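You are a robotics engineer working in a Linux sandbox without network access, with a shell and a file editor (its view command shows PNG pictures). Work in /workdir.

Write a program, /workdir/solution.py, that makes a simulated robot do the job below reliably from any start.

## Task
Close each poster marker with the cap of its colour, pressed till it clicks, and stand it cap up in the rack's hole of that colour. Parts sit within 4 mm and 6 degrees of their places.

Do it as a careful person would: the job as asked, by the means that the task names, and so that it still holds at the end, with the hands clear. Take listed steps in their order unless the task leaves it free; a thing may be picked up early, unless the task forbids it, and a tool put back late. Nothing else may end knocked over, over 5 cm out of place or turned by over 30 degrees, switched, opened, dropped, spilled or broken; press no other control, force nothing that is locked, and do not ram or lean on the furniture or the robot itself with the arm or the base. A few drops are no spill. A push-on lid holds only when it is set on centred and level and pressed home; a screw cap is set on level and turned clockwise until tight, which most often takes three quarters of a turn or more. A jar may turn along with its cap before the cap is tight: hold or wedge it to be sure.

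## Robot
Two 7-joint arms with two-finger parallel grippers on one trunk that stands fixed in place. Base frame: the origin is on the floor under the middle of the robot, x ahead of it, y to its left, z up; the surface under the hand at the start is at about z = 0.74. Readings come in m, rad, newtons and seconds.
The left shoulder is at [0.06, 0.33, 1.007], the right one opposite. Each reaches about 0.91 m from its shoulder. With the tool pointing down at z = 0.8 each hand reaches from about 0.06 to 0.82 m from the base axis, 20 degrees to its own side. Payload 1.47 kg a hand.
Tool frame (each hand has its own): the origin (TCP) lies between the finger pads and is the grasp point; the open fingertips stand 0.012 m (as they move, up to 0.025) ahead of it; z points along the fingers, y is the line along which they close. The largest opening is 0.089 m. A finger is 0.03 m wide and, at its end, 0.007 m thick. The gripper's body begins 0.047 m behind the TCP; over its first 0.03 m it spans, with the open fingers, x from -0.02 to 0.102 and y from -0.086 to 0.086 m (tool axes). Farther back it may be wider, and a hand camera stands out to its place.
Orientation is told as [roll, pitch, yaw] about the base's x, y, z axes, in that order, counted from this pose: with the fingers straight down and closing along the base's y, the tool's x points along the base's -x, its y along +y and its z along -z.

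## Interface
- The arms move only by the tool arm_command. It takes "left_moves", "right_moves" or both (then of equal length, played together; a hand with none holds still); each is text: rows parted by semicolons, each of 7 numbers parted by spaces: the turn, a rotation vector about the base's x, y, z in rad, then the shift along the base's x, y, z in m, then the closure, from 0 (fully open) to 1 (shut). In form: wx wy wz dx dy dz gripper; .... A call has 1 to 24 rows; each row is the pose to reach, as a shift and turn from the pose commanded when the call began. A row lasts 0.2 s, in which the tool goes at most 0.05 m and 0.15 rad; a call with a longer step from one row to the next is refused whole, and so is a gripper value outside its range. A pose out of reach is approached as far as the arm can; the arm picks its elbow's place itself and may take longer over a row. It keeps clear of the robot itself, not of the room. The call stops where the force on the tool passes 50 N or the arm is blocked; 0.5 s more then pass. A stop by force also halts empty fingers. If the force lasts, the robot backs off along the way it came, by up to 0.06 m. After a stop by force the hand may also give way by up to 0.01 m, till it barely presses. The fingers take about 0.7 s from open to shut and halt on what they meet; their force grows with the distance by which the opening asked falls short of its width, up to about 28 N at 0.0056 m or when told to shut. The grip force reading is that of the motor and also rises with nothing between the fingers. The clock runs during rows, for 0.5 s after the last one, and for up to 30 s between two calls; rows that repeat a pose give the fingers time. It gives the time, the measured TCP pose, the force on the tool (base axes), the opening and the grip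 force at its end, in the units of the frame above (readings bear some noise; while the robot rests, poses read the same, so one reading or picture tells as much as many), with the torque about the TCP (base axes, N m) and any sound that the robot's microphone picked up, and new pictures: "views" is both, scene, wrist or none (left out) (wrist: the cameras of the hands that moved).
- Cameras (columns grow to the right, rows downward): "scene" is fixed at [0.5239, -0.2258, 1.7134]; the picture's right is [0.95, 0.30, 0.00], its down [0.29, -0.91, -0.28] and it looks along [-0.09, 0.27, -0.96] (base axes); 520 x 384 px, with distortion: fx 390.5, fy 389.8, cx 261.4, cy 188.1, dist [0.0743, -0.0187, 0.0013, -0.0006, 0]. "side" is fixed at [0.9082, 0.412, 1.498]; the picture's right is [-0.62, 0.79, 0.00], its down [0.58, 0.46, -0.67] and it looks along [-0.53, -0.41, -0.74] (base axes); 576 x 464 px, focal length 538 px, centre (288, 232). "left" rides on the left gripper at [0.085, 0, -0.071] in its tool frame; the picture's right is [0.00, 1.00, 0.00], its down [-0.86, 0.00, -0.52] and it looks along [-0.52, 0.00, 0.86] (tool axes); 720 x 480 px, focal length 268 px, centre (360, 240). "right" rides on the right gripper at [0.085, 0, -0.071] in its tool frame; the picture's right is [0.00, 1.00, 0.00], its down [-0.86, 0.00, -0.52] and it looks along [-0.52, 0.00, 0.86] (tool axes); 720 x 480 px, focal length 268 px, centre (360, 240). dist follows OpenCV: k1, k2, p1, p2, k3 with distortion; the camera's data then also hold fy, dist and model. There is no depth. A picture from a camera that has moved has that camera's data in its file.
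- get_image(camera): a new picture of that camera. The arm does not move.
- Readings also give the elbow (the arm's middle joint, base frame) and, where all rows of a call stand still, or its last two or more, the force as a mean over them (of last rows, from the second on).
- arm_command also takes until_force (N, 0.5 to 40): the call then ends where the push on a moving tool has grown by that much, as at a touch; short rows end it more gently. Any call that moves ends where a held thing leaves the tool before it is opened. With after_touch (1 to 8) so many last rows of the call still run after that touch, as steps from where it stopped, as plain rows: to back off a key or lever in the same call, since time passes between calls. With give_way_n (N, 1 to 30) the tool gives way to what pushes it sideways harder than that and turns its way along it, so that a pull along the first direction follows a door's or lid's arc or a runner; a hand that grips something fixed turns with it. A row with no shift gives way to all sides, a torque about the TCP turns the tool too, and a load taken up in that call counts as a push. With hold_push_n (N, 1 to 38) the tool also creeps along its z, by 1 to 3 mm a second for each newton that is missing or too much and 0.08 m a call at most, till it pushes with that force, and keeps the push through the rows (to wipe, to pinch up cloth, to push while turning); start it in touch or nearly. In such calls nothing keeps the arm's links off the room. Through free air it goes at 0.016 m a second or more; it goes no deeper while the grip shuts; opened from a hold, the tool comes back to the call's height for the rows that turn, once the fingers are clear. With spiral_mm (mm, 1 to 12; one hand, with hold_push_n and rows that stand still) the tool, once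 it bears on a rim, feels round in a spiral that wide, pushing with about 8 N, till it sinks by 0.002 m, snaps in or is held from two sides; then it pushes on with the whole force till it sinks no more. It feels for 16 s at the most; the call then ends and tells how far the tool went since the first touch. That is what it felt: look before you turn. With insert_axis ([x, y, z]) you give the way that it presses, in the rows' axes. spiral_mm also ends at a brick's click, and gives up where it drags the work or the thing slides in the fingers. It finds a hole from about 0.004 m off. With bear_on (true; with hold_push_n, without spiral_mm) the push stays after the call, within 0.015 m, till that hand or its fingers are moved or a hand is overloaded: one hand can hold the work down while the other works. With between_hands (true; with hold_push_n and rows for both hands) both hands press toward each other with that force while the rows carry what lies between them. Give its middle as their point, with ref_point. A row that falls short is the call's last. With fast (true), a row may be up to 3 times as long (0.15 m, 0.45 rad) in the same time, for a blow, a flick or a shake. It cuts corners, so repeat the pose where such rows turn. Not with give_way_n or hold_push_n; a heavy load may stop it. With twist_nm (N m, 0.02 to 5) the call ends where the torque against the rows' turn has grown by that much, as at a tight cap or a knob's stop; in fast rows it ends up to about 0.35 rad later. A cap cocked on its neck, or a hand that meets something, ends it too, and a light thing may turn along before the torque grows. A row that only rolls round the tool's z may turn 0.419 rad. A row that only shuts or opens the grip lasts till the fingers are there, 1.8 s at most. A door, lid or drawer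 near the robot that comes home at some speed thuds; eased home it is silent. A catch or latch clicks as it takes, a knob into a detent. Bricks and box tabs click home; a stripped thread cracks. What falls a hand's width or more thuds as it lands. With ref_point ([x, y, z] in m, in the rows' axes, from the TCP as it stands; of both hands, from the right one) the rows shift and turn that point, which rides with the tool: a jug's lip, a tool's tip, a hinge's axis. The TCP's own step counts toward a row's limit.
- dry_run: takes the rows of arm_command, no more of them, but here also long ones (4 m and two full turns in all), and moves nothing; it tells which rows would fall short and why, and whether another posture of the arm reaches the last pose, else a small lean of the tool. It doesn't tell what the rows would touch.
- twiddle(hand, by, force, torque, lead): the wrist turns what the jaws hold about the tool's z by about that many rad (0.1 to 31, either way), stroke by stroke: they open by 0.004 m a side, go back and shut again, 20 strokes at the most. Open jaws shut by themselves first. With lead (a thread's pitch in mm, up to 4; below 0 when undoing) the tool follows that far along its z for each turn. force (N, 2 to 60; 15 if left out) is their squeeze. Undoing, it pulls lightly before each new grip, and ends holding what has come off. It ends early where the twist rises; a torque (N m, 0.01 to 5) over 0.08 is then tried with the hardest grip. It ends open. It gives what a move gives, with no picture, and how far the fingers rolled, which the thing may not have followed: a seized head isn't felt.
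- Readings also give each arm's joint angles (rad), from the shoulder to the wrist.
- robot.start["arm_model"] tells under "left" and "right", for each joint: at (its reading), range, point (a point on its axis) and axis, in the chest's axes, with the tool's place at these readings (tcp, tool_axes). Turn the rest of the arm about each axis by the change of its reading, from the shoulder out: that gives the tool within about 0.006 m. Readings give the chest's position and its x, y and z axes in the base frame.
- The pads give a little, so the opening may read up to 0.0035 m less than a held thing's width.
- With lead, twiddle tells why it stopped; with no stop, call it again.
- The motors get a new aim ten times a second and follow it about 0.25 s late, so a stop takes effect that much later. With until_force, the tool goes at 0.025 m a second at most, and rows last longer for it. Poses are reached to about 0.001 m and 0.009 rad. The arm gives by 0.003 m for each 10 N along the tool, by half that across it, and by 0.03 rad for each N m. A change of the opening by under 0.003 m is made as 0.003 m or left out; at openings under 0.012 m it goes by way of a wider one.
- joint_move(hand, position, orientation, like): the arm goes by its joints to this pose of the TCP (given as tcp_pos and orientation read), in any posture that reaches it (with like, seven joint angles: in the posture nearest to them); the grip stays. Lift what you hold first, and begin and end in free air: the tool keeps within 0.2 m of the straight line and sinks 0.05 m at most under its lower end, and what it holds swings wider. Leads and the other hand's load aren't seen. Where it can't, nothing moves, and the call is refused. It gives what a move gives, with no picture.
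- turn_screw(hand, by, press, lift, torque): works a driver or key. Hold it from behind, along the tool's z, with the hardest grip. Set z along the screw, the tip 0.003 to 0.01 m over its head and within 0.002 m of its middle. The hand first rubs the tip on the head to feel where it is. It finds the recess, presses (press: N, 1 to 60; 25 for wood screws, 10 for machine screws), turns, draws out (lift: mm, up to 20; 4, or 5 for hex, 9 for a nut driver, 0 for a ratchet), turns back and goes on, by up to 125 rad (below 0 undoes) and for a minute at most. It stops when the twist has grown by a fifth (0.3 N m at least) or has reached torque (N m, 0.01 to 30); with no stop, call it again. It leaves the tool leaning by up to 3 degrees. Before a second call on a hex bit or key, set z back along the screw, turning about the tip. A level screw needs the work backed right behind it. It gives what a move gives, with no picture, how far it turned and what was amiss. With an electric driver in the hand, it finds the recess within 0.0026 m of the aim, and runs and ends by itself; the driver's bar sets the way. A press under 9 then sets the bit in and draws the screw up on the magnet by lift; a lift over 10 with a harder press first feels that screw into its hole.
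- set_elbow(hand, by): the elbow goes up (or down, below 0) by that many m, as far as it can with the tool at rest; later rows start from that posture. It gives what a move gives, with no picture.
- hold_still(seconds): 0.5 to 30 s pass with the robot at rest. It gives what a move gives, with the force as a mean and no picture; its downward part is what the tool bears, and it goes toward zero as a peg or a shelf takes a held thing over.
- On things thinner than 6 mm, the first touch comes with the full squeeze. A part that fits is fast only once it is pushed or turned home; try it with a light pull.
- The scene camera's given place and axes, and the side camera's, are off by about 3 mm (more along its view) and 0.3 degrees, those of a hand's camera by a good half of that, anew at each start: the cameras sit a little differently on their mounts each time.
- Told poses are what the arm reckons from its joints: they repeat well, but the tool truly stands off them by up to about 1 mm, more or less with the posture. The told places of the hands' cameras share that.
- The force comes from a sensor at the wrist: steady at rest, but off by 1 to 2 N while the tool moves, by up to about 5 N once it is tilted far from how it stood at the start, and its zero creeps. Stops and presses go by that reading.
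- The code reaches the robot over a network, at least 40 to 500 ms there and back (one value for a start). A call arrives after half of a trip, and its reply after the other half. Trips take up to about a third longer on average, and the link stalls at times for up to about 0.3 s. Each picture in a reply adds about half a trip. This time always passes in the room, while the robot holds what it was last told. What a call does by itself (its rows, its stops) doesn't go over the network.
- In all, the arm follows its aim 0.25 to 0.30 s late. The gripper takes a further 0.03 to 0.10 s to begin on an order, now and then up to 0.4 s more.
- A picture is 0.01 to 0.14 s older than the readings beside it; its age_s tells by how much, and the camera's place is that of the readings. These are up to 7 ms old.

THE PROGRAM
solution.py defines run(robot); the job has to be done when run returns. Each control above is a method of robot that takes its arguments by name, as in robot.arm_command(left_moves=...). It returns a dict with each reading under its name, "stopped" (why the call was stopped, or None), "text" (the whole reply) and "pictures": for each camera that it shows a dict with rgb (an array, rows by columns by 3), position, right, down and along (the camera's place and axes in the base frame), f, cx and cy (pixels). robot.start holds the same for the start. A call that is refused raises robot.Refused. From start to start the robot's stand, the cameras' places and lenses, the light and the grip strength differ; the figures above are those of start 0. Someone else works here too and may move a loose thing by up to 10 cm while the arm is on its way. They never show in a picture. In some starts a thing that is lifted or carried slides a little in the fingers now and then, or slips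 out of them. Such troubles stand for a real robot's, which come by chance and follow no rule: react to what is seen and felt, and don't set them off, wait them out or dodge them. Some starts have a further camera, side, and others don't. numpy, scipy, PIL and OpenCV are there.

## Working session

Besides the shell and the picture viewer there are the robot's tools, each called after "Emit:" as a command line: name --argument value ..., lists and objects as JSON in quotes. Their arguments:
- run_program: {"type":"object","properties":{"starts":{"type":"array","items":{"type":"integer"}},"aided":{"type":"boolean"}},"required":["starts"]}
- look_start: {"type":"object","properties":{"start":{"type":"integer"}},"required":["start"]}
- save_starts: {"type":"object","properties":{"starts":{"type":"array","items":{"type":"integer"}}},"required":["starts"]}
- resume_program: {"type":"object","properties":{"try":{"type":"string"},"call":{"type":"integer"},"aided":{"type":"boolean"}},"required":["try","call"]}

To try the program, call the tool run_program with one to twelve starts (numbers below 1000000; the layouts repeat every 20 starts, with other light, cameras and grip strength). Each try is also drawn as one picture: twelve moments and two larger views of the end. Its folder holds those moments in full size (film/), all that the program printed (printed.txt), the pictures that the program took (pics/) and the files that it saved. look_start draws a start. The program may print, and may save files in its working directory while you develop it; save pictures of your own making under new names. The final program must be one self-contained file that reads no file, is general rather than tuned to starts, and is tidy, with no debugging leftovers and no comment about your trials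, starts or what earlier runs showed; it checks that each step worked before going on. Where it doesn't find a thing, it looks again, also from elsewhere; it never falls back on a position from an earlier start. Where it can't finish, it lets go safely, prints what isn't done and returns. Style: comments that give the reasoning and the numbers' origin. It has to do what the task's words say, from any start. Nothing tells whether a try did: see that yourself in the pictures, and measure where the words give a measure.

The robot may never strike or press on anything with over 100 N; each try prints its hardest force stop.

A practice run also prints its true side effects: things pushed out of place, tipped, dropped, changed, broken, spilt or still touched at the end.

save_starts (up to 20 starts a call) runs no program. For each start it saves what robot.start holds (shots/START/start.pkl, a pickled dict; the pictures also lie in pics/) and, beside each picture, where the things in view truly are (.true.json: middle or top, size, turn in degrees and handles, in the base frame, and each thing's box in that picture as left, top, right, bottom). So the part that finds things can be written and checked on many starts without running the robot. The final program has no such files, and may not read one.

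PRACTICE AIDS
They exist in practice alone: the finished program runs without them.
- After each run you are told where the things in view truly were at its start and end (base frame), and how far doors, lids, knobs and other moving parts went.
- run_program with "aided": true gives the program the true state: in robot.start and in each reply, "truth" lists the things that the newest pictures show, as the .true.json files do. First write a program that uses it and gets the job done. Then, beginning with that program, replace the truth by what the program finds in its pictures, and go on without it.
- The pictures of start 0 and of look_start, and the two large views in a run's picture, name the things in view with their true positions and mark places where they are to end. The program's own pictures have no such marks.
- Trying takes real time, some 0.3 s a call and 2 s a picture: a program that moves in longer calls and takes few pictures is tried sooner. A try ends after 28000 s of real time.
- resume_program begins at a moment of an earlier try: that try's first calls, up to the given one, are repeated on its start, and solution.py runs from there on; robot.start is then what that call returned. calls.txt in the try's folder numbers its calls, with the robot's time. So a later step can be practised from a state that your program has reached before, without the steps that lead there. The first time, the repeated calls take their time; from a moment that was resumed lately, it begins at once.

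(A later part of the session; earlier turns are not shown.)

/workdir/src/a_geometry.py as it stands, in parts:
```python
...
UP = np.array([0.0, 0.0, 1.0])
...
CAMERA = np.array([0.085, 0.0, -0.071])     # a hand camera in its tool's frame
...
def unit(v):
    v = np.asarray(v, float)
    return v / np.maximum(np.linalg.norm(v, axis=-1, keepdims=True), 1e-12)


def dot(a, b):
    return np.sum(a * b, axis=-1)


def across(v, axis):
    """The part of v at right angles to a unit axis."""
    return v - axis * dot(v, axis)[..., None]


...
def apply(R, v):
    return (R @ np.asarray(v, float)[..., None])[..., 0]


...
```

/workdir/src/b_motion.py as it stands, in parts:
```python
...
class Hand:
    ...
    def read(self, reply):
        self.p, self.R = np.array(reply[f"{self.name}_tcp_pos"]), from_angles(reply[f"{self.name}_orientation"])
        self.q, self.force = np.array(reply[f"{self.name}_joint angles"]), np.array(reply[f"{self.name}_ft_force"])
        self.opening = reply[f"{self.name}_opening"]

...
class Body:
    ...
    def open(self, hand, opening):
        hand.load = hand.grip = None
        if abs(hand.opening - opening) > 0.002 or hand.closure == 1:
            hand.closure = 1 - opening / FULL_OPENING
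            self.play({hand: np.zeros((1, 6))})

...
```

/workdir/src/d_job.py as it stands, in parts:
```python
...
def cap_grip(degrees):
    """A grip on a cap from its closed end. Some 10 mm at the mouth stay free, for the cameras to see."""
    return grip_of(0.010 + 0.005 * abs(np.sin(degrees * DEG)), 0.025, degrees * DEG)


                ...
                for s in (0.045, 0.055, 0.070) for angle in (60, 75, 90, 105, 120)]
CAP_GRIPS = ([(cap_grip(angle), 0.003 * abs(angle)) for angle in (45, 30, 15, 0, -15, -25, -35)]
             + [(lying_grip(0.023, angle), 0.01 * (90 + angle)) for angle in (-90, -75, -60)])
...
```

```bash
        def kept(hand):
            return 1 if hand is holder else 3

        cost, Q, sight, balls = rate(holder, holder.grip, 0.0)
        cost[0] -= 0.1
        options = []
        for grip, penalty in grips:
            cost2, Q2, sight2, balls2 = rate(second, grip, 0.05 if end_on else None)
            # Each camera is blind to depth, so they should look at the marker from sides that are at right angles.
            alike = np.einsum("nik,njk->nij", sight.reshape(count, rolls, 3), sight2.reshape(count, rolls, 3))
            total = cost.reshape(count, rolls, 1) + cost2.reshape(count, 1, rolls) + penalty + 1.5 * alike ** 2
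            for n, i, j in np.argwhere(total < 4):
                options.append((total[n, i, j], n * rolls + i, n * rolls + j, grip, Q2, balls2))
        for _, i, j, grip, Q2, balls2 in sorted(options, key=lambda option: option[0])[:1500]:
            if ball_gap(balls(i), balls2(j)) > 0.004:
                if np.abs(Q[i] - holder.q).max() > 0.02 and i != 0:
                    body.travel(holder, Q[i])
                body.travel(second, Q2[j], shoo=False)
                return grip
        raise Trouble(f"no place where both hands can reach the {holder.load}")

    def put_cap_on(self, holder, capper):
        """Line the cap up with the nib by sight and slide it on till it rests on the marker's neck."""
        body = self.body
        self.bring_together(holder, capper, [(capper.grip.slid(-SHOULDER), 0.0)], end_on=True)
        for _ in range(8):
            self.eyes.measure_held([self.eyes.look(hand) for hand in self.hands])
            marker, cap = holder.rod, capper.rod
            aim = marker.at(MARKER_L + 0.005)
            p, R = tool_for(capper.grip, Rod(aim, marker.axis), capper.R[:, 1])
            tilt, miss = np.linalg.norm(swing(cap.axis, marker.axis)), across(aim - cap.base, marker.axis)
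            if tilt > 15 * DEG or np.linalg.norm(miss) > 0.015:
                raise Trouble(f"the {holder.load} or its cap has shifted in the fingers")
            # The neck is a cone, which takes up what is left of 0.8 mm and 2.5 degrees.
            if tilt > 2.5 * DEG or np.linalg.norm(miss) > 0.0008 or np.linalg.norm(aim - cap.base) > 0.004:
                body.glide(capper, p, R)
                continue
            unloaded = capper.force
            touched = body.glide(capper, p - marker.axis * (MARKER_L - SHOULDER + 0.010), R, touch=TOUCH)
            if body.clicked or touched and (capper.rod.base - holder.rod.base) @ marker.axis < SHOULDER + 0.007:
                colour = holder.load.colour
                del self.parts[colour, "marker"], self.parts[colour, "cap"]
                holder.load = capper.load = self.parts[colour, "closed"] = Part(colour, "closed")
                capper.grip = capper.grip.slid(-SHOULDER)
                return unloaded
            body.glide(capper, p + 0.005 * marker.axis)
        body.glide(capper, capper.p + 0.03 * holder.rod.axis)
        raise Trouble(f"the {capper.load} doesn't go on")

    def press(self, holder, pusher, unloaded):
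        """Press the cap on with a force that grows till it clicks, a grip slips or 40 N are reached; then ease off.

        The arms are springs, and the holder is loaded sideways: it would give way and tip the marker. So each step
        also undoes the bending seen so far, and forestalls that of the step itself. Measured: a tool gives 0.4 mm/N
        along its fingers, and 0.87 mm/N and 0.0025 rad/N across them."""
        axis, start = holder.rod.axis, {hand: (hand.p, hand.R) for hand in (holder, pusher)}

        def lean(more):
            rows = {}
            for hand, way in ((holder, axis), (pusher, -axis)):
                p, R = start[hand]
                lever = np.cross(R[:, 2], way)
                shift = way * more * (0.0004 + 0.00047 * lever @ lever)
                if hand is holder:
                    shift += axis * ((p - hand.p) @ axis)
                else:
                    shift += 0.0005 * across(hand.force - unloaded, axis)
                rows[hand] = [np.r_[np.clip(turn_between(hand.R, R) + 0.0025 * more * lever, -0.08, 0.08), shift]] * 2
            return self.body.play(rows)["stopped"]

        def push():
            return (pusher.force - unloaded) @ axis

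        for _ in range(24):
            advance = (start[pusher][0] - pusher.p - start[holder][0] + holder.p) @ axis
            if self.body.clicked or advance > 0.006 or push() > 40 or lean(2.5):
                break
        for _ in range(6):
            if push() > 2.5:
                lean(-min(push(), 12))
        holder.load.fast = self.body.clicked

    def press_with_fingertips(self, holder):
        """For a cap that takes more force than a grip on its smooth side can pass on."""
        body, pusher, part = self.body, holder.other, holder.load
        if pusher.load:
            self.let_go(pusher)
        body.shut(pusher)
        grip = self.bring_together(holder, pusher, FINGERTIPS, end_on=True)
        self.eyes.measure_held([self.eyes.look(hand) for hand in self.hands])
        axis = holder.rod.axis
        p, R = tool_for(grip, holder.rod, pusher.R[:, 1])
        body.glide(pusher, p + 0.012 * axis, R)
        unloaded = pusher.force
        if body.glide(pusher, p - 0.008 * axis, touch=TOUCH):
            self.press(holder, pusher, unloaded)
        body.glide(pusher, p + 0.04 * axis)
        if not part.fast:
            raise Trouble(f"the {part.colour} cap didn't click")

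    def let_go(self, hand):
        self.body.open(hand, PASSING)
        self.body.back_off(hand, 0.05)

    def hand_over(self, holder, grips):
        body, taker, part = self.body, holder.other, holder.load
        body.open(taker, PASSING)
        grip = self.bring_together(holder, taker, grips, end_on=False)
        self.eyes.measure_held([self.eyes.look(hand) for hand in self.hands])
        p, R = tool_for(grip, holder.rod, taker.R[:, 1])
        if np.linalg.norm(p - 0.06 * R[:, 2] - taker.p) > 0.03:
            raise Trouble(f"the {part} has shifted in the fingers")
        body.glide(taker, p - 0.035 * R[:, 2], R)
        if not body.glide(taker, p, touch=TOUCH):
            body.shut(taker)
        if abs(taker.opening - 2 * part.radius) > 0.0045:
            self.let_go(taker)
            raise Trouble(f"the {taker.name} hand missed the {part}")
        taker.load, taker.grip = part, grip
        self.let_go(holder)

    # ---- standing the closed marker in the rack

    def plan_stand(self, hand, grip):
        """The marker comes from the hand's side, its butt 20 mm over the rack, and so passes between those that stand."""
        heading = np.arange(-180, 180, 10) * DEG
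        mouth = self.bench.mouth(self.colour)

        def station(back, height):
            return tool_for(grip, Rod(mouth - back * self.bench.rack[1][:, 0] + height * UP, UP), level(heading))

        p, R = station(0, -HOLE_DEPTH)
        hand_alone = hand.shape(RELEASE, loaded=False)
        stations = [(p, R), (p - 0.05 * R[:, :, 2], R), station(0, -0.015), station(0, 0.01), station(0.025, 0.015),
                    station(0.05, 0.02)]
        cost, Q = self.body.rate(hand, stations, hand_alone)
        # The camera should be in front of the rack, from where no standing marker hides the hole.
        cost += 0.3 * (1 + unit(across(apply(R, CAMERA) - apply(R, grip.base), UP)) @ self.bench.rack[1][:, 0])
        i = self.cheapest(cost)
        return Plan(cost[i], Q[i], *(x[i] for x in stations[-1]), grip, RELEASE)

    def grip_for_standing(self, part):
        """Returns the hand that can stand the marker as it holds it; passes the marker on till there is one."""
        def standing_grips(hand):
            rated = [(grip, penalty + self.plan_stand(hand, grip).cost) for grip, penalty in STANDING_GRIPS]
            return sorted((pair for pair in rated if pair[1] < 2.5), key=lambda pair: pair[1])[:2]

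        for _ in range(6):
            holders = self.holders(part)
            if not holders:
                self.eyes.find([part])
                hand = min(self.hands, key=lambda hand: self.plan_pick(hand, part, CLOSED_GRIPS).cost
                           + (0 if standing_grips(hand.other) else 10))
                self.pick(hand, part, CLOSED_GRIPS)
                continue
            top = holders[-1]
            by_cap = self.held_at(top) > 0.09
            if by_cap:
                better = standing_grips(top)
                if self.plan_stand(top, top.grip).cost < (better[0][1] + 0.6 if better else 2.5):
                    if len(holders) == 2:
                        self.let_go(holders[0])
                    return top
            if len(holders) == 2:
                self.let_go(top)
            elif by_cap:
                self.hand_over(top, [(lying_grip(0.050, 90), 0.0)])
            elif standing_grips(top.other):
                self.hand_over(top, standing_grips(top.other))
            else:
                self.lay_down(top)
        raise Trouble(f"no hand can stand the {part}")

    def stand(self, hand):
        body, part = self.body, hand.load

        def look():
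            view = self.eyes.look(hand)
            self.eyes.measure_rack([view])
            self.eyes.measure_held([view])

        looked = False
        for _ in range(4):
            plan = self.plan_stand(hand, hand.grip)
            if not np.isfinite(plan.cost):
                raise Trouble(f"the {hand.name} hand can't reach the {part.colour} hole")
            if looked and np.linalg.norm(plan.p - hand.p) < 0.025 and np.linalg.norm(turn_between(hand.R, plan.R)) < 0.4:
                break
            body.travel(hand, plan.posture)
            look()
            looked = True
        else:
            raise Trouble("the place of the rack doesn't settle")

        for _ in range(8):
            mouth = self.bench.mouth(part.colour)
            p, R = tool_for(hand.grip, Rod(mouth + 0.008 * UP, UP), plan.R[:, 1])
            # The hole's chamfer takes up 1.7 mm.
            if np.linalg.norm(across(mouth - hand.rod.base, UP)) > 0.001 or hand.rod.axis[2] < np.cos(2 * DEG):
                body.glide(hand, p, R)
                look()
                continue
            body.glide(hand, p - (HOLE_DEPTH + 0.014) * UP, R, touch=TOUCH)
            self.note("inserted", (mouth - hand.rod.base), hand.force)
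            if mouth[2] - hand.rod.base[2] > HOLE_DEPTH - 0.012:
                break
            body.glide(hand, p)
            look()
        else:
            raise Trouble(f"the {part} doesn't go into its hole")
        body.glide(hand, hand.p + 0.001 * UP)
        body.open(hand, RELEASE)
        part.rod, part.racked = Rod(mouth - HOLE_DEPTH * UP, UP), True
        body.back_off(hand, 0.05)
        self.eyes.check_racked([self.eyes.look(hand)], [part])
        if not part.racked:
            raise Trouble(f"the {part} isn't standing in its hole")

    # ---- the whole

    def finish(self, colour):
        """Take one colour from whatever state it is in to the end."""
        self.colour = colour
        for hand in self.hands:
            if hand.load and hand.load.colour != colour:
                if hand.other.load is hand.load:
                    self.let_go(self.holders(hand.load)[-1])
                if hand.load:
                    self.lay_down(hand)
        if (colour, "closed") not in self.parts:
            holder, capper = self.fetch(self.parts[colour, "marker"], self.parts[colour, "cap"])
            self.body.clicked = False
            self.press(holder, capper, self.put_cap_on(holder, capper))
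        part = self.parts[colour, "closed"]
        if not part.fast:
            self.press_with_fingertips(self.holders(part)[0])
        self.stand(self.grip_for_standing(part))

    def sort_out_loose_caps(self):
        """A cap that hasn't clicked stays on only while the marker is held nib up; else they are two parts again."""
        for (colour, kind), part in list(self.parts.items()):
            if kind == "closed" and not part.fast:
                holders = self.holders(part)
                part.fast = self.body.clicked and colour == self.colour
                if not part.fast and not (holders and self.held_at(holders[0]) < 0.09):
                    del self.parts[colour, kind]
                    self.parts.update({(colour, kind): Part(colour, kind) for kind in ("marker", "cap")})
                    for hand in holders:
                        hand.load, hand.grip = self.parts[colour, "cap"], hand.grip.slid(SHOULDER)

    def to_do(self):
        return [colour for colour in COLOURS
                if not ((colour, "closed") in self.parts and self.parts[colour, "closed"].racked)]

    def next_colour(self):
        """What is in hand is finished first. Else the holes are filled from the middle between the arms outward, as
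        the hands come from the sides; a colour that keeps failing waits till the others have made room."""
        def rank(colour):
            in_hand = any(hand.load and hand.load.colour == colour for hand in self.hands)
            return self.failures[colour] // 4, not in_hand, abs(self.bench.mouth(colour)[1])
        return min((colour for colour in self.to_do() if self.failures[colour] < 12), key=rank, default=None)

    def run(self):
        self.eyes.survey()
        while colour := self.next_colour():
            try:
                self.finish(colour)
            except Trouble as trouble:
                print(f"{colour}: {trouble}")
                self.failures[colour] += 1
                self.sort_out_loose_caps()
        for hand in self.hands:
            self.body.stand_by(hand, far=True)
        print("Not done:", self.to_do())

    def note(self, *what):
        pass


def run(robot):
    Job(robot).run()
E
python - <<'E'
s=open('/workdir/src/a_geometry.py').read()
s=s.replace('import cv2\n','from collections import namedtuple\n\nimport cv2\n').replace('FULL_OPENING = 0.089\n','FULL_OPENING = 0.089\nCAMERA = np.array([0.085, 0.0, -0.071])     # a hand camera in its tool\'s frame\n')
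open('/workdir/src/a_geometry.py','w').write(s)
s=open('/workdir/src/b_motion.py').read()
s=s.replace('        self.rod, self.racked = None, False\n','        self.rod = None\n        self.fast = self.racked = False     # the cap has clicked; the marker stands in its hole\n')
open('/workdir/src/b_motion.py','w').write(s)
E
cat > dev/stub.py <<'E'

class View:
    def __init__(s,pic,name): s.pic=pic; s.name=name
class Eyes:
    def __init__(s,body,bench): s.body=body; s.bench=bench
    def look(s,hand):
        r=s.body.robot.get_image(camera=hand.name); return View(r['pictures'][hand.name],hand.name)
    def T(s,part): return TRUTH[part.colour+' poster marker'+(' cap' if part.kind=='cap' else '')]
    def place(s,part):
        t=s.T(part); c=np.array(t['centre'])
        if part.kind=='cap':
            ax=UP if t['tilt']<30 else -UP if t['tilt']>150 else level((t['yaw']-90)*DEG); part.rod=Rod(c-ax*CAP_L/2,ax)
        else:
            ax=level((t['yaw']-90)*DEG)*(-1 if part.colour in('purple','black') else 1)
            if part.kind=='closed': ax=unit(np.array(TRUTH[part.colour+' poster marker cap']['centre'])-c)
            part.rod=Rod(c-ax*0.064,ax)
    def survey(s):
        s.bench.order=['black','purple','blue','green','yellow','orange','red']; s.measure_rack([])
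        s.bench.middle=s.bench.rack[0]+[-0.11,0,-0.046]
        for p in s.bench.parts.values(): s.place(p)
    def measure_rack(s,views):
        t=TRUTH['marker rack']; R=turn(UP*(t['yaw']+90)*DEG); s.bench.rack=(np.array(t['centre'])+R@[0.008,0,0.023],R)
    def update(s,views,part):
        for p in s.bench.parts.values():
            if not p.racked and not any(h.load is p for h in s.body.hands): s.place(p)
    def find(s,parts):
        if any(p.rod is None and not any(h.load is p for h in s.body.hands) for p in parts):
            s.body.robot.hold_still(seconds=1); s.body.robot.get_image(camera='scene'); [s.look(h) for h in s.body.hands]; s.update([],None)
    def measure_held(s,views):
        for h in s.body.hands:
            if h.load:
                t=s.T(h.load); c=np.array(t['centre']); ax=h.rod.axis
                if h.load.kind=='closed':
                    d=np.array(TRUTH[h.load.colour+' poster marker cap']['centre'])-c
                    if unit(d)@ax<np.cos(3*DEG): ax=unit(d)
                new=Rod(c-ax*(CAP_L/2 if h.load.kind=='cap' else 0.064),ax).seen_from(h.p,h.R)
                if np.linalg.norm(new.base-h.grip.base)>0.0009: h.grip=new
    def check_racked(s,views,parts): pass
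E
cat > dev/logger.py <<'E'

# ======== development only: logging
import pickle as _pk, time as _tm, traceback as _tb, copy as _cp
np.set_printoptions(precision=3,suppress=True,linewidth=220)
TRUTH={}; _F=open('notes.txt','w'); _S={'job':None,'t':0,'n':0,'log':[],'tag':[],'last':None}
def _P(*a): print('%6.1f #%d'%(_S['t'],_S['n']),*a,file=_F,flush=True)
def _rod(r): return None if r is None else (r.base.copy(),r.axis.copy())
class _Spy:
    def __init__(s,r):
        s.r=r; s.start=r.start; s.Refused=r.Refused; s.take(r.start,'start',{})
    def take(s,rep,name,kw):
        _S['t']=rep.get('time',_S['t']); job=_S['job']
        held={h.load.colour for h in job.hands if h.load} if job else set()
        for t in rep.get('truth',[]):
            o=TRUTH.get(t['name'])
            if o and t['name'].split()[0] not in held and np.abs(np.array(o['centre'])-t['centre']).max()>0.0035: _P('   MOVED',t['name'],o['centre'],'->',t['centre'],t['yaw'],t['tilt'])
            TRUTH[t['name']]=t
        if 'left_tcp_pos' in rep: _S['last']={k:v for k,v in rep.items() if k not in('pictures','truth','arm_model')}
        if rep.get('heard') or (rep.get('stopped') and 'as much as was asked' not in rep['stopped']): _P('   ',name,'heard',rep.get('heard'),'stopped',rep.get('stopped'))
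        if 'out of reach' in rep.get('text',''): _P('   OUT OF REACH')
        for c,pic in (rep.get('pictures') or {}).items():
            e=dict(n=_S['n'],camera=c,tag='/'.join(_S['tag']),pic={k:v for k,v in pic.items() if k!='rgb'},png=cv2.imencode('.png',pic['rgb'])[1],truth=_cp.deepcopy(TRUTH),reading=_S['last'])
            if job:
                e['held']={h.name:(h.load.colour,h.load.kind,_rod(h.grip)) for h in job.hands if h.load}
                e['parts']={k:(_rod(p.rod),p.racked) for k,p in job.parts.items()}; e['rack']=job.bench.rack; e['colour']=getattr(job,'colour',None); e['floor']=job.bench.floor
            _S['log'].append(e)
    def __getattr__(s,name):
        def f(**kw):
            _S['n']+=1; rep=getattr(s.r,name)(**kw); s.take(rep,name,kw); return rep
        return f
def _wrap(cls,name,after=None):
    f=getattr(cls,name,None)
    if f is None: return
    def g(self,*a,**k):
        _S['tag'].append(name); w=_tm.process_time()
        _P(' '*len(_S['tag'])+name,*[getattr(x,'name',None) or str(x) for x in a if isinstance(x,(Hand,Part,str))])
        try:
            r=f(self,*a,**k)
            if after: after(self,r,*a)
            return r
        except Trouble as e:
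            if len(_S['tag'])==1: _P('TROUBLE',e)
            raise
        finally: _S['tag'].pop()
    setattr(cls,name,g)
def _gr(h): return 'at %.1f ang %.0f'%(Job.held_at(h)*1e3,np.degrees(np.arctan2(h.grip.axis[0],-h.grip.axis[2])))
_wrap(Job,'pick',lambda s,r,h,*a:_P('      picked',_gr(h),'open',h.opening,'q',h.q))
_wrap(Job,'bring_together',lambda s,r,h,*a:_P('      together',h.rod.at(SHOULDER),h.rod.axis,h.q,h.other.q))
for _n in 'finish lay_down put_cap_on press press_with_fingertips hand_over stand'.split(): _wrap(Job,_n)
_wrap(Body,'stand_by')
_play=Body.play
def _play2(self,rows,**o):
    r=_play(self,rows,**o)
    if len(rows)==2:
        h,c=list(rows); _P('        F',h.R.T@c.force,'gap %.1f'%(1e3*((c.p-h.p)@h.rod.axis)),'click' if self.clicked else '')
    return r
Body.play=_play2
_route=Body.route
def _route2(self,hand,goal,n):
    r=_route(self,hand,goal,n)
    if r is None or len(r)>2: _P('        route',hand.name,n,None if r is None else len(r))
    return r
Body.route=_route2
Job.note=lambda s,*a:_P('      ',*a)
def run(robot):
    w=_tm.process_time(); spy=_Spy(robot); job=_S['job']=Job(spy)
    try: job.run()
    except Exception: _P(_tb.format_exc()); raise
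    finally:
        _P('END cpu %.0f'%(_tm.process_time()-w),job.failures)
        _pk.dump(dict(log=_S['log'],start={k:v for k,v in robot.start.items() if k not in('pictures',)}),open('log.pkl','wb'))
E
cat > dev/build.sh <<'E'
cd /workdir
case $1 in
 stub) cat src/a_geometry.py src/b_motion.py dev/stub.py src/d_job.py dev/logger.py $2 > solution.py;;
 log) cat src/a_geometry.py src/b_motion.py src/c_vision.py src/d_job.py dev/logger.py $2 > solution.py;;
 final) cat src/a_geometry.py src/b_motion.py src/c_vision.py src/d_job.py > solution.py;;
esac
python -m py_compile solution.py
E
cat > dev/fake.py <<'E'
"""kinematic fake robot: checks the planning logic without the simulator"""
import sys,pickle,os,json,time
os.makedirs('/tmp/fk',exist_ok=True); os.chdir('/tmp/fk')
exec(''.join(open('/workdir/'+f).read() for f in ('src/a_geometry.py','src/b_motion.py','dev/stub.py','src/d_job.py','dev/logger.py')))
n=int(sys.argv[1]); d=pickle.load(open(f'/workdir/shots/{n}/start.pkl','rb'))
import glob
tr={}
for f in glob.glob(f'/workdir/shots/{n}/**/*.true.json',recursive=True):
    j=json.load(open(f)); j=j if isinstance(j,list) else j.get('things',j)
    for t in j: tr[t['name']]=t
d['truth']=list(tr.values()); d['pictures']={}
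class Fake:
    class Refused(Exception): pass
    def __init__(s):
        s.start=d; s.arms={h:Arm(d['arm_model'][h],np.array(d['chest position']),np.array(d['chest axes'])) for h in HANDS}
        s.q={h:np.array(d[h+'_joint angles']) for h in HANDS}; s.o={h:.089 for h in HANDS}; s.t=0
    def rep(s,**k):
        r=dict(time=s.t,stopped=None,text='',**{}); r.update(k)
        for h in HANDS:
            p,R,_,_=s.arms[h].forward(s.q[h][None]); r.update({h+'_tcp_pos':p[0],h+'_orientation':to_angles(R[0]),h+'_joint angles':s.q[h],h+'_ft_force':[0,0,0],h+'_opening':s.o[h]})
        return r
    def joint_move(s,hand,position,orientation,like):
        s.t+=.85+1.2*np.abs(s.q[hand]-like).max(); s.q[hand]=np.array(like); return s.rep()
    def get_image(s,camera): return dict(pictures={camera:dict(rgb=np.zeros((2,2,3),np.uint8))})
    def hold_still(s,seconds): return s.rep()
    def arm_command(s,**k):
        st=None
        for h in HANDS:
            if h+'_moves' in k:
                rows=np.array([r.split() for r in k[h+'_moves'].split(';')],float); r=rows[-1].copy(); s.t+=.5+.2*len(rows)
                if 'until_force' in k and _S['tag'][-1]=='put_cap_on': r[3:6]*=(1-.006/np.linalg.norm(r[3:6])); st='as much as was asked'
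                p,R,_,_=s.arms[h].forward(s.q[h][None]); Q,ok=s.arms[h].inverse(p+r[3:6],turn(r[:3])@R,s.q[h][None]); s.q[h]=Q[0]
                if not ok[0]: _P('IK FAIL')
                s.o[h]=.089*(1-r[6]) if r[6]<1 else .017
        return s.rep(stopped=st,heard='snap' if 'left_moves' in k and 'right_moves' in k else None)
Eyes.measure_held=lambda s,v:None
run(Fake())
print(open('notes.txt').read())
E
python dev/fake.py 1 | cut -c1-200 | head -150
```

```text
Not done: []
   0.0 #0  finish red
   0.0 #0   pick right red marker
   9.9 #8       picked at 55.0 ang 90 open 0.017 q [ 0.118  0.517 -0.215  1.762  0.138  0.877 -0.157]
   9.9 #8   pick left red cap
  16.8 #15       picked at 18.5 ang -25 open 0.017 q [ 0.829  0.56  -0.147  1.765 -0.416  0.524 -2.093]
  16.8 #15   put_cap_on right left
  16.8 #15    bring_together right left
  16.8 #15         route right 40 3
  21.1 #17         route left 40 3
  23.4 #19       together [ 0.629 -0.12   0.91 ] [0.052 0.298 0.953] [ 0.039  0.764 -0.168  1.609  1.333  1.546 -2.322] [ 0.731  0.48  -0.096  1.5    0.018  0.7   -2.365]
  25.6 #25   press right left
  27.4 #26     arm_command heard snap stopped None
  27.4 #26         F [0. 0. 0.] gap 82.3 click
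  29.4 #28   stand left
  33.2 #33        inserted [ 0.    -0.     0.046] [0 0 0]
  36.1 #37  finish orange
  36.1 #37   pick right orange cap
  36.8 #38         route right 40 None
  36.8 #38    stand_by left
  38.2 #39         route right 40 3
  46.4 #46       picked at 18.5 ang -25 open 0.017 q [ 0.538  0.744 -0.169  1.358 -0.302  1.239 -1.04 ]
  46.4 #46   pick left orange marker
  55.9 #53       picked at 55.0 ang 90 open 0.017 q [ 0.482  0.644 -0.141  1.546  0.103  0.959  0.31 ]
  55.9 #53   put_cap_on left right
  55.9 #53    bring_together left right
  55.9 #53         route left 40 None
  55.9 #53     stand_by right
  57.3 #54         route left 40 3
  63.5 #58       together [ 0.638 -0.045  0.938] [-0.059 -0.655  0.753] [ 0.588  0.651  0.009  2.172  0.165 -0.953 -0.721] [ 0.33   0.618 -0.137  1.093  0.443  1.535 -0.904]
  65.7 #64   press left right
  67.5 #65     arm_command heard snap stopped None
  67.5 #65         F [0. 0. 0.] gap 82.3 click
  69.5 #67   stand right
  74.9 #72        inserted [0.    0.    0.046] [0 0 0]
  77.8 #76  finish yellow
  77.8 #76   pick right yellow marker
  87.3 #83       picked at 55.0 ang 90 open 0.017 q [ 0.267  0.521 -0.187  1.753  0.121  0.879  0.028]
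  87.3 #83   pick left yellow cap
  94.2 #90       picked at 18.5 ang 45 open 0.017 q [ 0.604  0.585 -0.046  2.048  0.041 -0.275  0.008]
  94.2 #90   put_cap_on right left
  94.2 #90    bring_together right left
  99.6 #92       together [ 0.685 -0.122  0.909] [-0.04   0.737  0.675] [ 0.124  0.743 -0.167  1.332  0.89   1.313 -1.991] [ 0.641  0.522 -0.084  1.932 -0.061 -0.368  1.104]
 101.8 #98   press right left
 103.6 #99     arm_command heard snap stopped None
 103.6 #99         F [0. 0. 0.] gap 78.3 click
 105.6 #101   stand left
 110.1 #106        inserted [ 0.    -0.     0.046] [0 0 0]
 113.0 #110  finish green
 113.0 #110   pick left green marker
 120.6 #117       picked at 55.0 ang 90 open 0.017 q [ 0.366  0.557 -0.166  1.692  0.112  0.902  0.155]
 120.6 #117   pick right green cap
 128.5 #124       picked at 18.5 ang -25 open 0.017 q [ 0.557  0.79  -0.149  1.246 -0.141  1.473 -0.575]
 128.5 #124   put_cap_on left right
 128.5 #124    bring_together left right
 128.5 #124         route left 40 None
 128.5 #124     stand_by right
 129.8 #125         route left 40 3
 136.1 #129       together [ 0.671 -0.083  0.902] [-0.122 -0.549  0.827] [ 0.617  1.004  0.048  1.803  0.251 -1.119 -0.706] [ 0.349  0.63  -0.145  1.141  0.288  1.399 -0.961]
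 138.3 #135   press left right
 140.1 #136     arm_command heard snap stopped None
 140.1 #136         F [0. 0. 0.] gap 82.3 click
 142.1 #138   stand right
 147.4 #143        inserted [0.    0.    0.046] [0 0 0]
 150.3 #147  finish blue
 150.3 #147   pick right blue cap
 151.0 #148         route right 40 None
 151.0 #148    stand_by left
 151.0 #148         route left 40 3
 164.0 #157       picked at 18.5 ang -25 open 0.017 q [ 0.514  0.6   -0.169  1.582 -0.27   1.24  -0.824]
 164.0 #157   pick left blue marker
 171.8 #164       picked at 55.0 ang 90 open 0.017 q [ 0.535  0.707 -0.129  1.439  0.1    1.002  0.383]
 171.8 #164   put_cap_on left right
 171.8 #164    bring_together left right
 171.8 #164         route left 40 3
 176.0 #166         route right 40 3
 178.7 #168       together [ 0.693 -0.051  0.895] [-0.126 -0.676  0.726] [ 0.584  0.976  0.005  1.828  0.244 -1.07  -0.828] [ 0.311  0.693 -0.131  1.113  0.446  1.334 -1.068]
 180.9 #174   press left right
 182.7 #175     arm_command heard snap stopped None
 182.7 #175         F [0. 0. 0.] gap 82.3 click
 184.7 #177   stand right
 189.9 #182        inserted [0.    0.    0.046] [0 0 0]
 192.8 #186  finish purple
 192.8 #186   pick right purple marker
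 193.5 #187         route right 40 3
 206.5 #194       picked at 55.0 ang 90 open 0.017 q [ 0.611  0.628 -0.705  1.748  0.488  0.948  2.85 ]
 206.5 #194   pick left purple cap
 216.1 #202       picked at 17.0 ang 0 open 0.017 q [ 0.634  0.633 -0.113  1.518  0.08   0.996 -0.81 ]
 216.1 #202   put_cap_on right left
 216.1 #202    bring_together right left
 216.1 #202         route right 40 None
 216.1 #202     stand_by left
 217.3 #203         route right 40 3
 224.8 #206       together [ 0.686 -0.04   0.92 ] [-0.014  0.559  0.829] [ 0.425  0.799  0.01   2.099  0.095 -1.117 -0.59 ] [ 0.405  0.679 -0.147  1.151  0.708  1.201 -1.091]
 227.0 #212   press right left
 228.8 #213     arm_command heard snap stopped None
 228.8 #213         F [0. 0. 0.] gap 82.7 click
 230.8 #215   hand_over right
 230.8 #215    bring_together right left
 233.6 #217       together [ 0.627 -0.097  0.87 ] [-0.239  0.963  0.127] [ 0.394  0.502 -0.105  2.417 -0.042 -0.854 -1.358] [ 0.405  0.81  -0.128  1.095  0.84   1.364 -1.038]
 238.7 #224   stand left
 238.7 #224         route left 40 None
 238.7 #224    stand_by right
 238.7 #224         route right 40 3
 243.8 #227         route left 40 3
 249.8 #233        inserted [ 0.    -0.     0.046] [0 0 0]
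 252.7 #237  finish black
 252.7 #237   pick left black marker
 253.4 #238         route left 40 3
 260.9 #245       picked at 55.0 ang 90 open 0.017 q [ 0.031  0.615  0.331  1.627 -0.234  0.94  -2.697]
 260.9 #245   pick right black cap
 267.8 #252       picked at 18.5 ang -25 open 0.017 q [ 0.652  0.668 -0.165  1.514 -0.4    1.004 -1.349]
 267.8 #252   put_cap_on left right
 267.8 #252    bring_together left right
 267.8 #252         route left 40 None
 267.8 #252     stand_by right
 274.6 #256       together [ 0.643 -0.094  0.917] [-0.115 -0.661  0.741] [ 0.742  0.874 -0.017  1.936  0.383 -1.064 -0.826] [ 0.302  0.465 -0.151  1.397  0.418  1.318 -1.101]
 276.8 #262   press left right
 278.6 #263     arm_command heard snap stopped None
 278.6 #263         F [0. 0. 0.] gap 82.3 click
 280.6 #265   stand right
 285.9 #270        inserted [0.    0.    0.046] [0 0 0]
 288.8 #274  stand_by left
 294.3 #277  stand_by right
 296.4 #278 END cpu 25 {'red': 0, 'orange': 0, 'yellow': 0, 'green': 0, 'blue': 0, 'purple': 0, 'black': 0}
```

```bash
cd /workdir; python - <<'E'
s=open('src/d_job.py').read()
s=s.replace("[(cap_grip(angle), 0.003 * abs(angle)) for angle in (45, 30, 15, 0, -15, -25, -35)]","[(cap_grip(angle), max(0.025 * angle, -0.003 * angle)) for angle in (30, 15, 0, -15, -25, -35)]")
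s=s.replace("""        # The camera should be in front of the rack, from where no standing marker hides the hole.
        cost += 0.3 * (1 + unit(across(apply(R, CAMERA) - apply(R, grip.base), UP)) @ self.bench.rack[1][:, 0])
""","""        # The camera has to be well to the side to see the butt, and best in front, where no marker hides the hole.
        aside = across(apply(R, CAMERA - grip.base), UP)
        cost += 0.3 * (1 + unit(aside) @ self.bench.rack[1][:, 0]) + np.where(dot(aside, aside) < 0.07 ** 2, np.inf, 0)
""")
open('src/d_job.py','w').write(s)
E
sh dev/build.sh stub
```

```text
(no output)
```

Emit:
run_program --starts '[0,1]' --aided true

```text
start 0: the program ran to its end; ended at 775 s after 508 calls; force stops 0; side effects: none; picture: runs/010_start0/film.png
truly, at the start (base frame, m): red poster marker middle [0.544, -0.269, 0.757], turned 90.0 degrees; orange poster marker middle [0.544, 0.206, 0.757], turned 90.0 degrees; yellow poster marker middle [0.544, -0.169, 0.757], turned 90.0 degrees; green poster marker middle [0.544, 0.298, 0.757], turned 90.0 degrees; blue poster marker middle [0.544, 0.16, 0.757], turned 90.0 degrees; purple poster marker middle [0.526, -0.219, 0.757], turned 90.0 degrees; black poster marker middle [0.526, 0.252, 0.757], turned 90.0 degrees; red poster marker cap middle [0.49, 0.036, 0.766], turned 90.0 degrees; orange poster marker cap middle [0.545, -0.072, 0.766], turned 90.0 degrees; yellow poster marker cap middle [0.545, 0.072, 0.766], turned 90.0 degrees; green poster marker cap middle [0.49, -0.036, 0.766], turned 90.0 degrees; blue poster marker cap middle [0.49, -0.108, 0.766], turned 90.0 degrees; purple poster marker cap middle [0.49, 0.108, 0.766], turned 90.0 degrees; black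 poster marker cap middle [0.545, 0.0, 0.766], turned 90.0 degrees; marker work board middle [0.59, 0.0, 0.746], turned -90.0 degrees; marker rack middle [0.678, 0.0, 0.772], turned -90.0 degrees
truly, at the end (base frame, m): red poster marker middle [0.684, 0.115, 0.825], turned 44.0 degrees; orange poster marker middle [0.685, 0.076, 0.825], turned -6.0 degrees; yellow poster marker middle [0.684, 0.038, 0.825], turned -6.0 degrees; green poster marker middle [0.685, 0.001, 0.825], turned -4.0 degrees; blue poster marker middle [0.684, -0.037, 0.825], turned 175.0 degrees; purple poster marker middle [0.684, -0.076, 0.825], turned 30.0 degrees; black poster marker middle [0.684, -0.113, 0.825], turned -178.0 degrees; red poster marker cap middle [0.684, 0.115, 0.882], turned 120.0 degrees; orange poster marker cap middle [0.685, 0.076, 0.882], turned 120.0 degrees; yellow poster marker cap middle [0.684, 0.038, 0.882], turned 120.0 degrees; green poster marker cap middle [0.685, 0.001, 0.882], turned 105.0 degrees; blue poster marker cap middle [0.684, -0.037, 0.882], turned -150.0 degrees; purple poster marker cap middle [0.684, -0.076, 0.882], turned -139.0 degrees; black poster marker cap middle [0.684, -0.113, 0.882], turned -121.0 degrees
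green: a move was refused: it found no way there; nothing moved
green: a move was refused: it found no way there; nothing moved
yellow: the yellow cap slipped out of the fingers
black: the left arm fell short: out of reach
red: a move was refused: it found no way there; nothing moved
Not done: []

start 1: the program crashed; ended at 673 s after 496 calls; force stops 0; side effects: none; picture: runs/010_start1/film.png
truly, at the start (base frame, m): red poster marker middle [0.644, -0.369, 0.757], turned 90.0 degrees; orange poster marker middle [0.644, 0.106, 0.757], turned 90.0 degrees; yellow poster marker middle [0.644, -0.269, 0.757], turned 90.0 degrees; green poster marker middle [0.644, 0.198, 0.757], turned 90.0 degrees; blue poster marker middle [0.644, 0.06, 0.757], turned 90.0 degrees; purple poster marker middle [0.626, -0.319, 0.757], turned 90.0 degrees; black poster marker middle [0.626, 0.152, 0.757], turned 90.0 degrees; red poster marker cap middle [0.59, -0.064, 0.766], turned 90.0 degrees; orange poster marker cap middle [0.645, -0.172, 0.766], turned 90.0 degrees; yellow poster marker cap middle [0.645, -0.028, 0.766], turned 90.0 degrees; green poster marker cap middle [0.59, -0.136, 0.766], turned 90.0 degrees; blue poster marker cap middle [0.59, -0.208, 0.766], turned 90.0 degrees; purple poster marker cap middle [0.59, 0.008, 0.766], turned 90.0 degrees; black poster marker cap middle [0.645, -0.1, 0.766], turned 90.0 degrees; marker work board middle [0.69, -0.1, 0.746], turned -90.0 degrees; marker rack middle [0.778, -0.1, 0.772], turned -90.0 degrees
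truly, at the end (base frame, m): red poster marker middle [0.784, 0.014, 0.825], turned 175.0 degrees; orange poster marker middle [0.785, -0.024, 0.825], turned 170.0 degrees; yellow poster marker middle [0.784, -0.062, 0.825], turned 175.0 degrees; green poster marker middle [0.6, -0.022, 0.757], turned 24.0 degrees; blue poster marker middle [0.784, -0.138, 0.825], turned -16.0 degrees; purple poster marker middle [0.623, -0.162, 0.757], turned -73.0 degrees; black poster marker middle [0.784, -0.214, 0.825], turned 46.0 degrees; red poster marker cap middle [0.784, 0.014, 0.882], turned 90.0 degrees; orange poster marker cap middle [0.785, -0.024, 0.882], turned -161.0 degrees; yellow poster marker cap middle [0.784, -0.062, 0.882], turned 75.0 degrees; green poster marker cap middle [0.623, -0.074, 0.758], turned 24.0 degrees; blue poster marker cap middle [0.784, -0.138, 0.882], turned 125.0 degrees; purple poster marker cap middle [0.568, -0.179, 0.758], turned 107.0 degrees; black poster marker cap middle [0.784, -0.214, 0.882], turned 11.0 degrees; marker work board middle [0.69, -0.1, 0.746], turned -90.0 degrees; marker rack middle [0.778, -0.1, 0.772], turned -90.0 degrees
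 nothing moved
green: a move was refused: it found no way there; nothing moved
green: a move was refused: it found no way there; nothing moved
purple: the left arm fell short: out of reach
purple: a move was refused: it found no way there; nothing moved
purple: a move was refused: it found no way there; nothing moved
purple: a move was refused: it found no way there; nothing moved
green: a move was refused: it found no way there; nothing moved
green: a move was refused: it found no way there; nothing moved
green: a move was refused: it found no way there; nothing moved
green: a move was refused: it found no way there; nothing moved
purple: a move was refused: it found no way there; nothing moved
purple: a move was refused: it found no way there; nothing moved
purple: a move was refused: it found no way there; nothing moved
purple: a move was refused: it found no way there; nothing moved
Traceback (most recent call last):
  File "solution.py", line 368, in call
    reply = getattr(self.robot, control)(**arguments)
  File "solution.py", line 1031, in f
    _S['n']+=1; rep=getattr(s.r,name)(**kw); s.take(rep,name,kw); return rep
                    ~~~~~~~~~~~~~~~~~^^^^^^
Refused: it found no way there; nothing moved

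During handling of the above exception, another exception occurred:

Traceback (most recent call last):
  File "solution.py", line 1069, in run
    try: job.run()
         ~~~~~~~^^
  File "solution.py", line 994, in run
    self.body.stand_by(hand, far=True)
    ~~~~~~~~~~~~~~~~~~^^^^^^^^^^^^^^^^
  File "solution.py", line 1040, in g
    r=f(self,*a,**k)
  File "solution.py", line 465, in stand_by
    self.travel(hand, Q[cost.argmin()], shoo=False)
    ~~~~~~~~~~~^^^^^^^^^^^^^^^^^^^^^^^^^^^^^^^^^^^^
  File "solution.py", line 451, in travel
    reply = self.call("joint_move", hand=hand.name, position=p.tolist(), orientation=to_angles(R),
  File "solution.py", line 370, in call
    raise Trouble(f"a move was refused: {refusal}")
<run_path>.Trouble: a move was refused: it found no way there; nothing moved
```

```bash
cd /workdir; cut -c1-190 runs/010_start0/notes.txt | grep -v "  F \[" | head -170; grep -B3 click runs/010_start0/notes.txt | head -70
```

```text
   0.0 #0  finish green
   0.0 #0   pick right green cap
  13.6 #7       picked at 18.1 ang -15 open 0.0172 q [ 0.695  0.237 -0.031  2.176 -0.36   0.597 -1.936]
  13.6 #7   pick left green marker
  29.0 #15       picked at 55.0 ang 90 open 0.016 q [ 0.271  0.208 -0.209  2.201  0.068  0.731  0.021]
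  29.0 #15   put_cap_on left right
  29.0 #15    bring_together left right
  29.0 #16 TROUBLE a move was refused: it found no way there; nothing moved
  29.0 #16  finish green
  29.0 #16   put_cap_on left right
  29.0 #16    bring_together left right
  29.0 #17 TROUBLE a move was refused: it found no way there; nothing moved
  29.0 #17  finish green
  29.0 #17   put_cap_on left right
  29.0 #17    bring_together left right
  29.0 #17         route left 40 3
  39.1 #19         route right 40 3
  42.0 #21       together [0.536 0.02  0.889] [-0.156 -0.308  0.938] [ 0.194  0.714 -0.093  1.714  1.234  1.48  -2.501] [ 0.63   0.03   0.002  2.182 -0.138  0.473 -2.023]
  50.7 #30   press left right
  63.5 #40     arm_command heard snap stopped None
  69.2 #44   stand right
  77.0 #49        inserted [ 0.001 -0.001  0.035] [-0.6  0.1  0.6]
  81.3 #53  finish yellow
  81.3 #53   pick right yellow cap
  84.6 #54         route right 40 None
  84.6 #54    stand_by left
  87.0 #55         route right 40 None
  87.0 #55    stand_by left
  99.0 #62     arm_command heard None stopped stopped in row 4 (right hand): the held thing left the tool; the commanded pose is now the measured one
  99.0 #62 TROUBLE the yellow cap slipped out of the fingers
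  99.0 #62  finish yellow
 100.9 #66   pick right yellow cap
 115.1 #73       picked at 18.1 ang -15 open 0.0176 q [ 0.817  0.607 -0.045  1.585 -0.29   0.902 -1.662]
 115.1 #73   pick left yellow marker
 116.5 #74         route left 40 None
 116.5 #74    stand_by right
 118.1 #75         route left 40 None
 118.1 #75    stand_by right
 136.4 #84       picked at 55.0 ang 90 open 0.0155 q [ 0.852  0.935 -0.077  1.019  0.063  1.189  0.782]
 136.4 #84   put_cap_on left right
 136.4 #84    bring_together left right
 144.2 #86       together [ 0.529 -0.063  0.937] [-0.178 -0.431  0.885] [ 0.314  0.906 -0.051  1.162  0.988  1.71  -2.068] [ 0.597 -0.204 -0.129  2.304  0.08   0.571 -1.988]
 153.8 #95   press left right
 166.6 #105     arm_command heard snap stopped None
 172.3 #109   stand right
 172.3 #109         route right 40 None
 172.3 #109    stand_by left
 184.5 #117        inserted [0.    0.001 0.034] [-0.3  0.2  0.1]
 188.8 #121  finish blue
 188.8 #121   pick right blue cap
 203.8 #128       picked at 18.1 ang -15 open 0.0172 q [ 0.628  0.382 -0.099  1.881 -0.106  1.112 -0.457]
 203.8 #128   pick left blue marker
 218.4 #136       picked at 55.0 ang 90 open 0.016 q [ 0.494  0.288 -0.155  2.082  0.058  0.771  0.302]
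 218.4 #136   put_cap_on left right
 218.4 #136    bring_together left right
 218.4 #136         route left 40 None
 218.4 #136     stand_by right
 228.0 #140       together [0.571 0.001 0.916] [-0.011 -0.62   0.785] [ 0.433  0.515  0.052  2.473 -0.098 -1.018 -0.564] [ 0.426  0.374 -0.129  1.566  0.569  1.267 -0.813]
 246.7 #159   press left right
 264.7 #173     arm_command heard snap stopped None
 270.8 #177   stand right
 279.6 #182        inserted [ 0.    -0.     0.034] [-1.  -0.3  0.7]
 283.8 #186  finish purple
 283.8 #186   pick right purple cap
 287.2 #187         route right 40 None
 287.2 #187    stand_by left
 301.6 #195       picked at 17.0 ang 0 open 0.0176 q [ 0.782  0.613  0.016  1.545 -0.014  0.99  -2.597]
 301.6 #195   pick left purple marker
 303.0 #196         route left 40 None
 303.0 #196    stand_by right
 304.7 #197         route left 40 None
 304.7 #197    stand_by right
 318.9 #205       picked at 56.1 ang 75 open 0.016 q [ 0.93   0.916 -0.024  1.096 -0.222  0.974 -2.108]
 318.9 #205   put_cap_on left right
 318.9 #205    bring_together left right
 325.6 #207       together [ 0.567 -0.016  0.934] [-0.181 -0.595  0.783] [ 0.391  0.675 -0.136  1.33   0.705  1.445 -1.911] [ 0.393  0.026 -0.049  2.086  0.81   0.763 -1.778]
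 332.5 #213   press left right
 358.4 #233   press_with_fingertips left
 363.7 #236    bring_together left right
 367.9 #237       together [ 0.568 -0.013  0.93 ] [-0.195 -0.61   0.768] [ 0.393  0.668 -0.131  1.339  0.681  1.428 -1.909] [ 0.456 -0.019 -0.145  2.107  0.824  0.791  0.288]
 372.5 #241    press left right
 398.4 #261     arm_command heard snap stopped None
 405.2 #266   hand_over left
 407.1 #267    bring_together left right
 409.8 #268       together [ 0.571 -0.007  0.924] [-0.2   -0.619  0.759] [ 0.389  0.663 -0.122  1.351  0.665  1.408 -1.906] [ 0.305  0.246 -0.185  1.927  1.138  1.182  0.452]
 419.4 #275   stand right
 419.4 #275         route right 40 3
 431.5 #281        inserted [-0.001  0.001  0.034] [ 0.1  0.2 -0.4]
 435.8 #285  finish orange
 435.8 #285   pick left orange marker
 439.0 #286         route left 40 3
 453.3 #294       picked at 55.0 ang 90 open 0.0155 q [ 0.41   0.257 -0.161  2.126  0.058  0.768  0.211]
 453.3 #294   pick right orange cap
 465.1 #301       picked at 18.1 ang -15 open 0.0172 q [ 0.668  0.335 -0.11   2.025 -0.302  0.684 -1.829]
 465.1 #301   put_cap_on left right
 465.1 #301    bring_together left right
 470.4 #302         route right 40 3
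 473.1 #304       together [0.533 0.062 0.921] [-0.069 -0.418  0.906] [ 0.147  0.616 -0.122  1.716  1.082  1.55  -2.314] [ 0.569  0.075  0.079  2.03   0.11   0.59  -2.145]
 479.6 #310   press left right
 491.1 #319     arm_command heard snap stopped None
 495.6 #322   stand right
 503.7 #327        inserted [ 0.    -0.     0.034] [0.1 0.  0.6]
 507.9 #331  finish black
 507.9 #331   pick right black marker
 511.1 #332         route right 40 None
 511.1 #332    stand_by left
 513.3 #333         route right 40 None
 513.3 #333    stand_by left
 527.6 #341       picked at 56.1 ang 75 open 0.016 q [ 0.974  1.093 -0.052  0.78  -0.187  1.122 -2.121]
 527.6 #341   pick left black cap
 529.1 #342         route left 40 None
 529.1 #342    stand_by right
 529.1 #342         route right 40 3
 543.9 #350       picked at 18.5 ang -25 open 0.0176 q [ 0.679  0.384  0.01   1.997 -0.66   0.6   -1.674]
 543.9 #350   put_cap_on right left
 543.9 #350    bring_together right left
 543.9 #350         route right 40 None
 543.9 #350     stand_by left
 554.6 #354       together [ 0.541 -0.042  0.879] [-0.179  0.591  0.786] [ 0.312  0.597 -0.108  1.604  0.691  1.316 -2.079] [ 0.581  0.115 -0.154  2.459 -0.7   -0.387 -1.81 ]
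 563.4 #363   press right left
 585.2 #380   press_with_fingertips right
 589.1 #382 TROUBLE the left arm fell short: out of reach
 589.1 #382  finish black
 589.1 #382   press_with_fingertips right
 590.8 #383    bring_together right left
 596.3 #385       together [ 0.543 -0.045  0.874] [-0.184  0.609  0.771] [ 0.314  0.593 -0.106  1.609  0.668  1.299 -2.065] [ 0.684  0.061 -0.215  2.173  0.96   0.618  0.234]
 601.0 #389    press right left
 616.4 #401     arm_command heard snap stopped None
 620.6 #404   hand_over right
 622.4 #405    bring_together right left
 625.0 #406       together [ 0.543 -0.05   0.864] [-0.235  0.693  0.681] [ 0.314  0.595 -0.103  1.609  0.646  1.288 -2.061] [ 0.398  0.347 -0.143  1.937  1.182  1.094 -0.106]
 634.6 #413   stand left
 634.6 #413         route left 40 None
 634.6 #413    stand_by right
 636.6 #414         route left 40 None
 636.6 #414    stand_by right
 639.1 #415         route left 40 3
 652.9 #423        inserted [ 0.    -0.     0.033] [0.3 0.3 0.3]
 657.1 #427  finish red
 657.1 #427   pick left red cap
 671.1 #434       picked at 17.0 ang 0 open 0.0172 q [ 0.644  0.321 -0.049  2.002  0.024  0.822 -2.302]
 671.1 #434   pick right red marker
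 686.4 #442       picked at 55.0 ang 90 open 0.0155 q [ 0.309  0.22  -0.185  2.18   0.059  0.747  0.082]
 686.4 #442   put_cap_on right left
 686.4 #442    bring_together right left
 686.4 #443 TROUBLE a move was refused: it found no way there; nothing moved
 686.4 #443  finish red
 686.4 #443   put_cap_on right left
 686.4 #443    bring_together right left
 686.4 #443         route right 40 None
 686.4 #443     stand_by left
 697.0 #447       together [0.561 0.02  0.901] [0.13  0.75  0.648] [ 0.506  0.305  0.031  2.477 -0.07  -0.531 -0.564] [ 0.248  0.358 -0.113  1.787  0.972  1.253 -1.084]
 715.6 #466   press right left
 742.6 #487     arm_command heard snap stopped None
 752.2 #494   stand left
 763.8 #501        inserted [0.    0.    0.034] [-0.6  0.1  0.5]
 768.0 #505  stand_by left
 771.0 #506  stand_by right
 775.2 #508 END cpu 36 {'red': 1, 'orange': 0, 'yellow': 1, 'green': 2, 'blue': 0, 'purple': 0, 'black': 1}
  60.9 #38         F [15.218  1.25   0.732] gap 84.7 
  62.2 #39         F [16.815  0.872  0.451] gap 84.7 
  63.5 #40     arm_command heard snap stopped None
  63.5 #40         F [17.495  1.08  -0.266] gap 83.7 click
  64.8 #41         F [ 3.463 -3.067  0.298] gap 83.5 click
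  66.1 #42         F [ 1.168 -3.151 -1.06 ] gap 83.5 click
--
 164.0 #103         F [15.689  1.242  1.431] gap 85.0 
 165.3 #104         F [17.586  0.588  0.733] gap 85.0 
 166.6 #105     arm_command heard snap stopped None
 166.6 #105         F [19.134  1.138  0.894] gap 83.8 click
 167.9 #106         F [ 5.797 -1.533  0.242] gap 84.1 click
 169.2 #107         F [ 1.221 -2.923 -0.908] gap 84.1 click
--
 262.1 #171         F [18.852  0.363 -0.247] gap 85.3 
 263.4 #172         F [20.46   0.884 -0.245] gap 85.2 
 264.7 #173     arm_command heard snap stopped None
 264.7 #173         F [21.001  0.849 -0.112] gap 84.3 click
 266.0 #174         F [10.618 -1.315  2.123] gap 84.5 click
 267.2 #175         F [ 2.048 -2.368  4.675] gap 84.4 click
--
 395.9 #259         F [21.451 -0.187 -7.734] gap 93.4 
 397.1 #260         F [22.557  0.668 -7.791] gap 93.4 
 398.4 #261     arm_command heard snap stopped None
 398.4 #261         F [24.37   0.548 -6.077] gap 92.9 click
 399.7 #262         F [13.576 -2.58  -3.727] gap 93.2 click
 401.0 #263         F [ 4.659 -3.655 -0.887] gap 93.5 click
 402.3 #264         F [ 2.049 -1.626 -1.039] gap 93.7 click
 403.6 #265         F [ 1.782  0.996 -0.95 ] gap 93.6 click
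--
 488.6 #317         F [12.435  0.96   0.648] gap 84.9 
 489.9 #318         F [13.529  0.696  1.013] gap 84.7 
 491.1 #319     arm_command heard snap stopped None
 491.1 #319         F [14.421  1.848  0.797] gap 83.8 click
 492.4 #320         F [ 0.775 -2.296 -0.645] gap 83.6 click
--
 613.8 #399         F [19.183 -0.463 -2.644] gap 97.9 
 615.1 #400         F [21.711 -1.18  -2.924] gap 97.7 
 616.4 #401     arm_command heard snap stopped None
 616.4 #401         F [22.682 -1.39  -2.771] gap 96.8 click
 617.7 #402         F [10.39   2.185 -0.409] gap 97.0 click
 619.0 #403         F [0.44  0.366 0.862] gap 97.0 click
--
 740.1 #485         F [25.528 -0.985 -0.213] gap 84.0 
 741.4 #486         F [26.937 -1.239  0.191] gap 84.2 
 742.6 #487     arm_command heard snap stopped None
 742.6 #487         F [27.375 -0.841 -0.344] gap 83.1 click
 743.9 #488         F [18.349  0.365  2.432] gap 83.1 click
 745.2 #489         F [10.24   1.389  3.167] gap 83.1 click
 746.5 #490         F [4.772 1.525 3.211] gap 83.0 click
 747.7 #491         F [3.306 0.783 1.633] gap 83.0 click
 749.0 #492         F [2.269 1.47  0.743] gap 83.1 click
```

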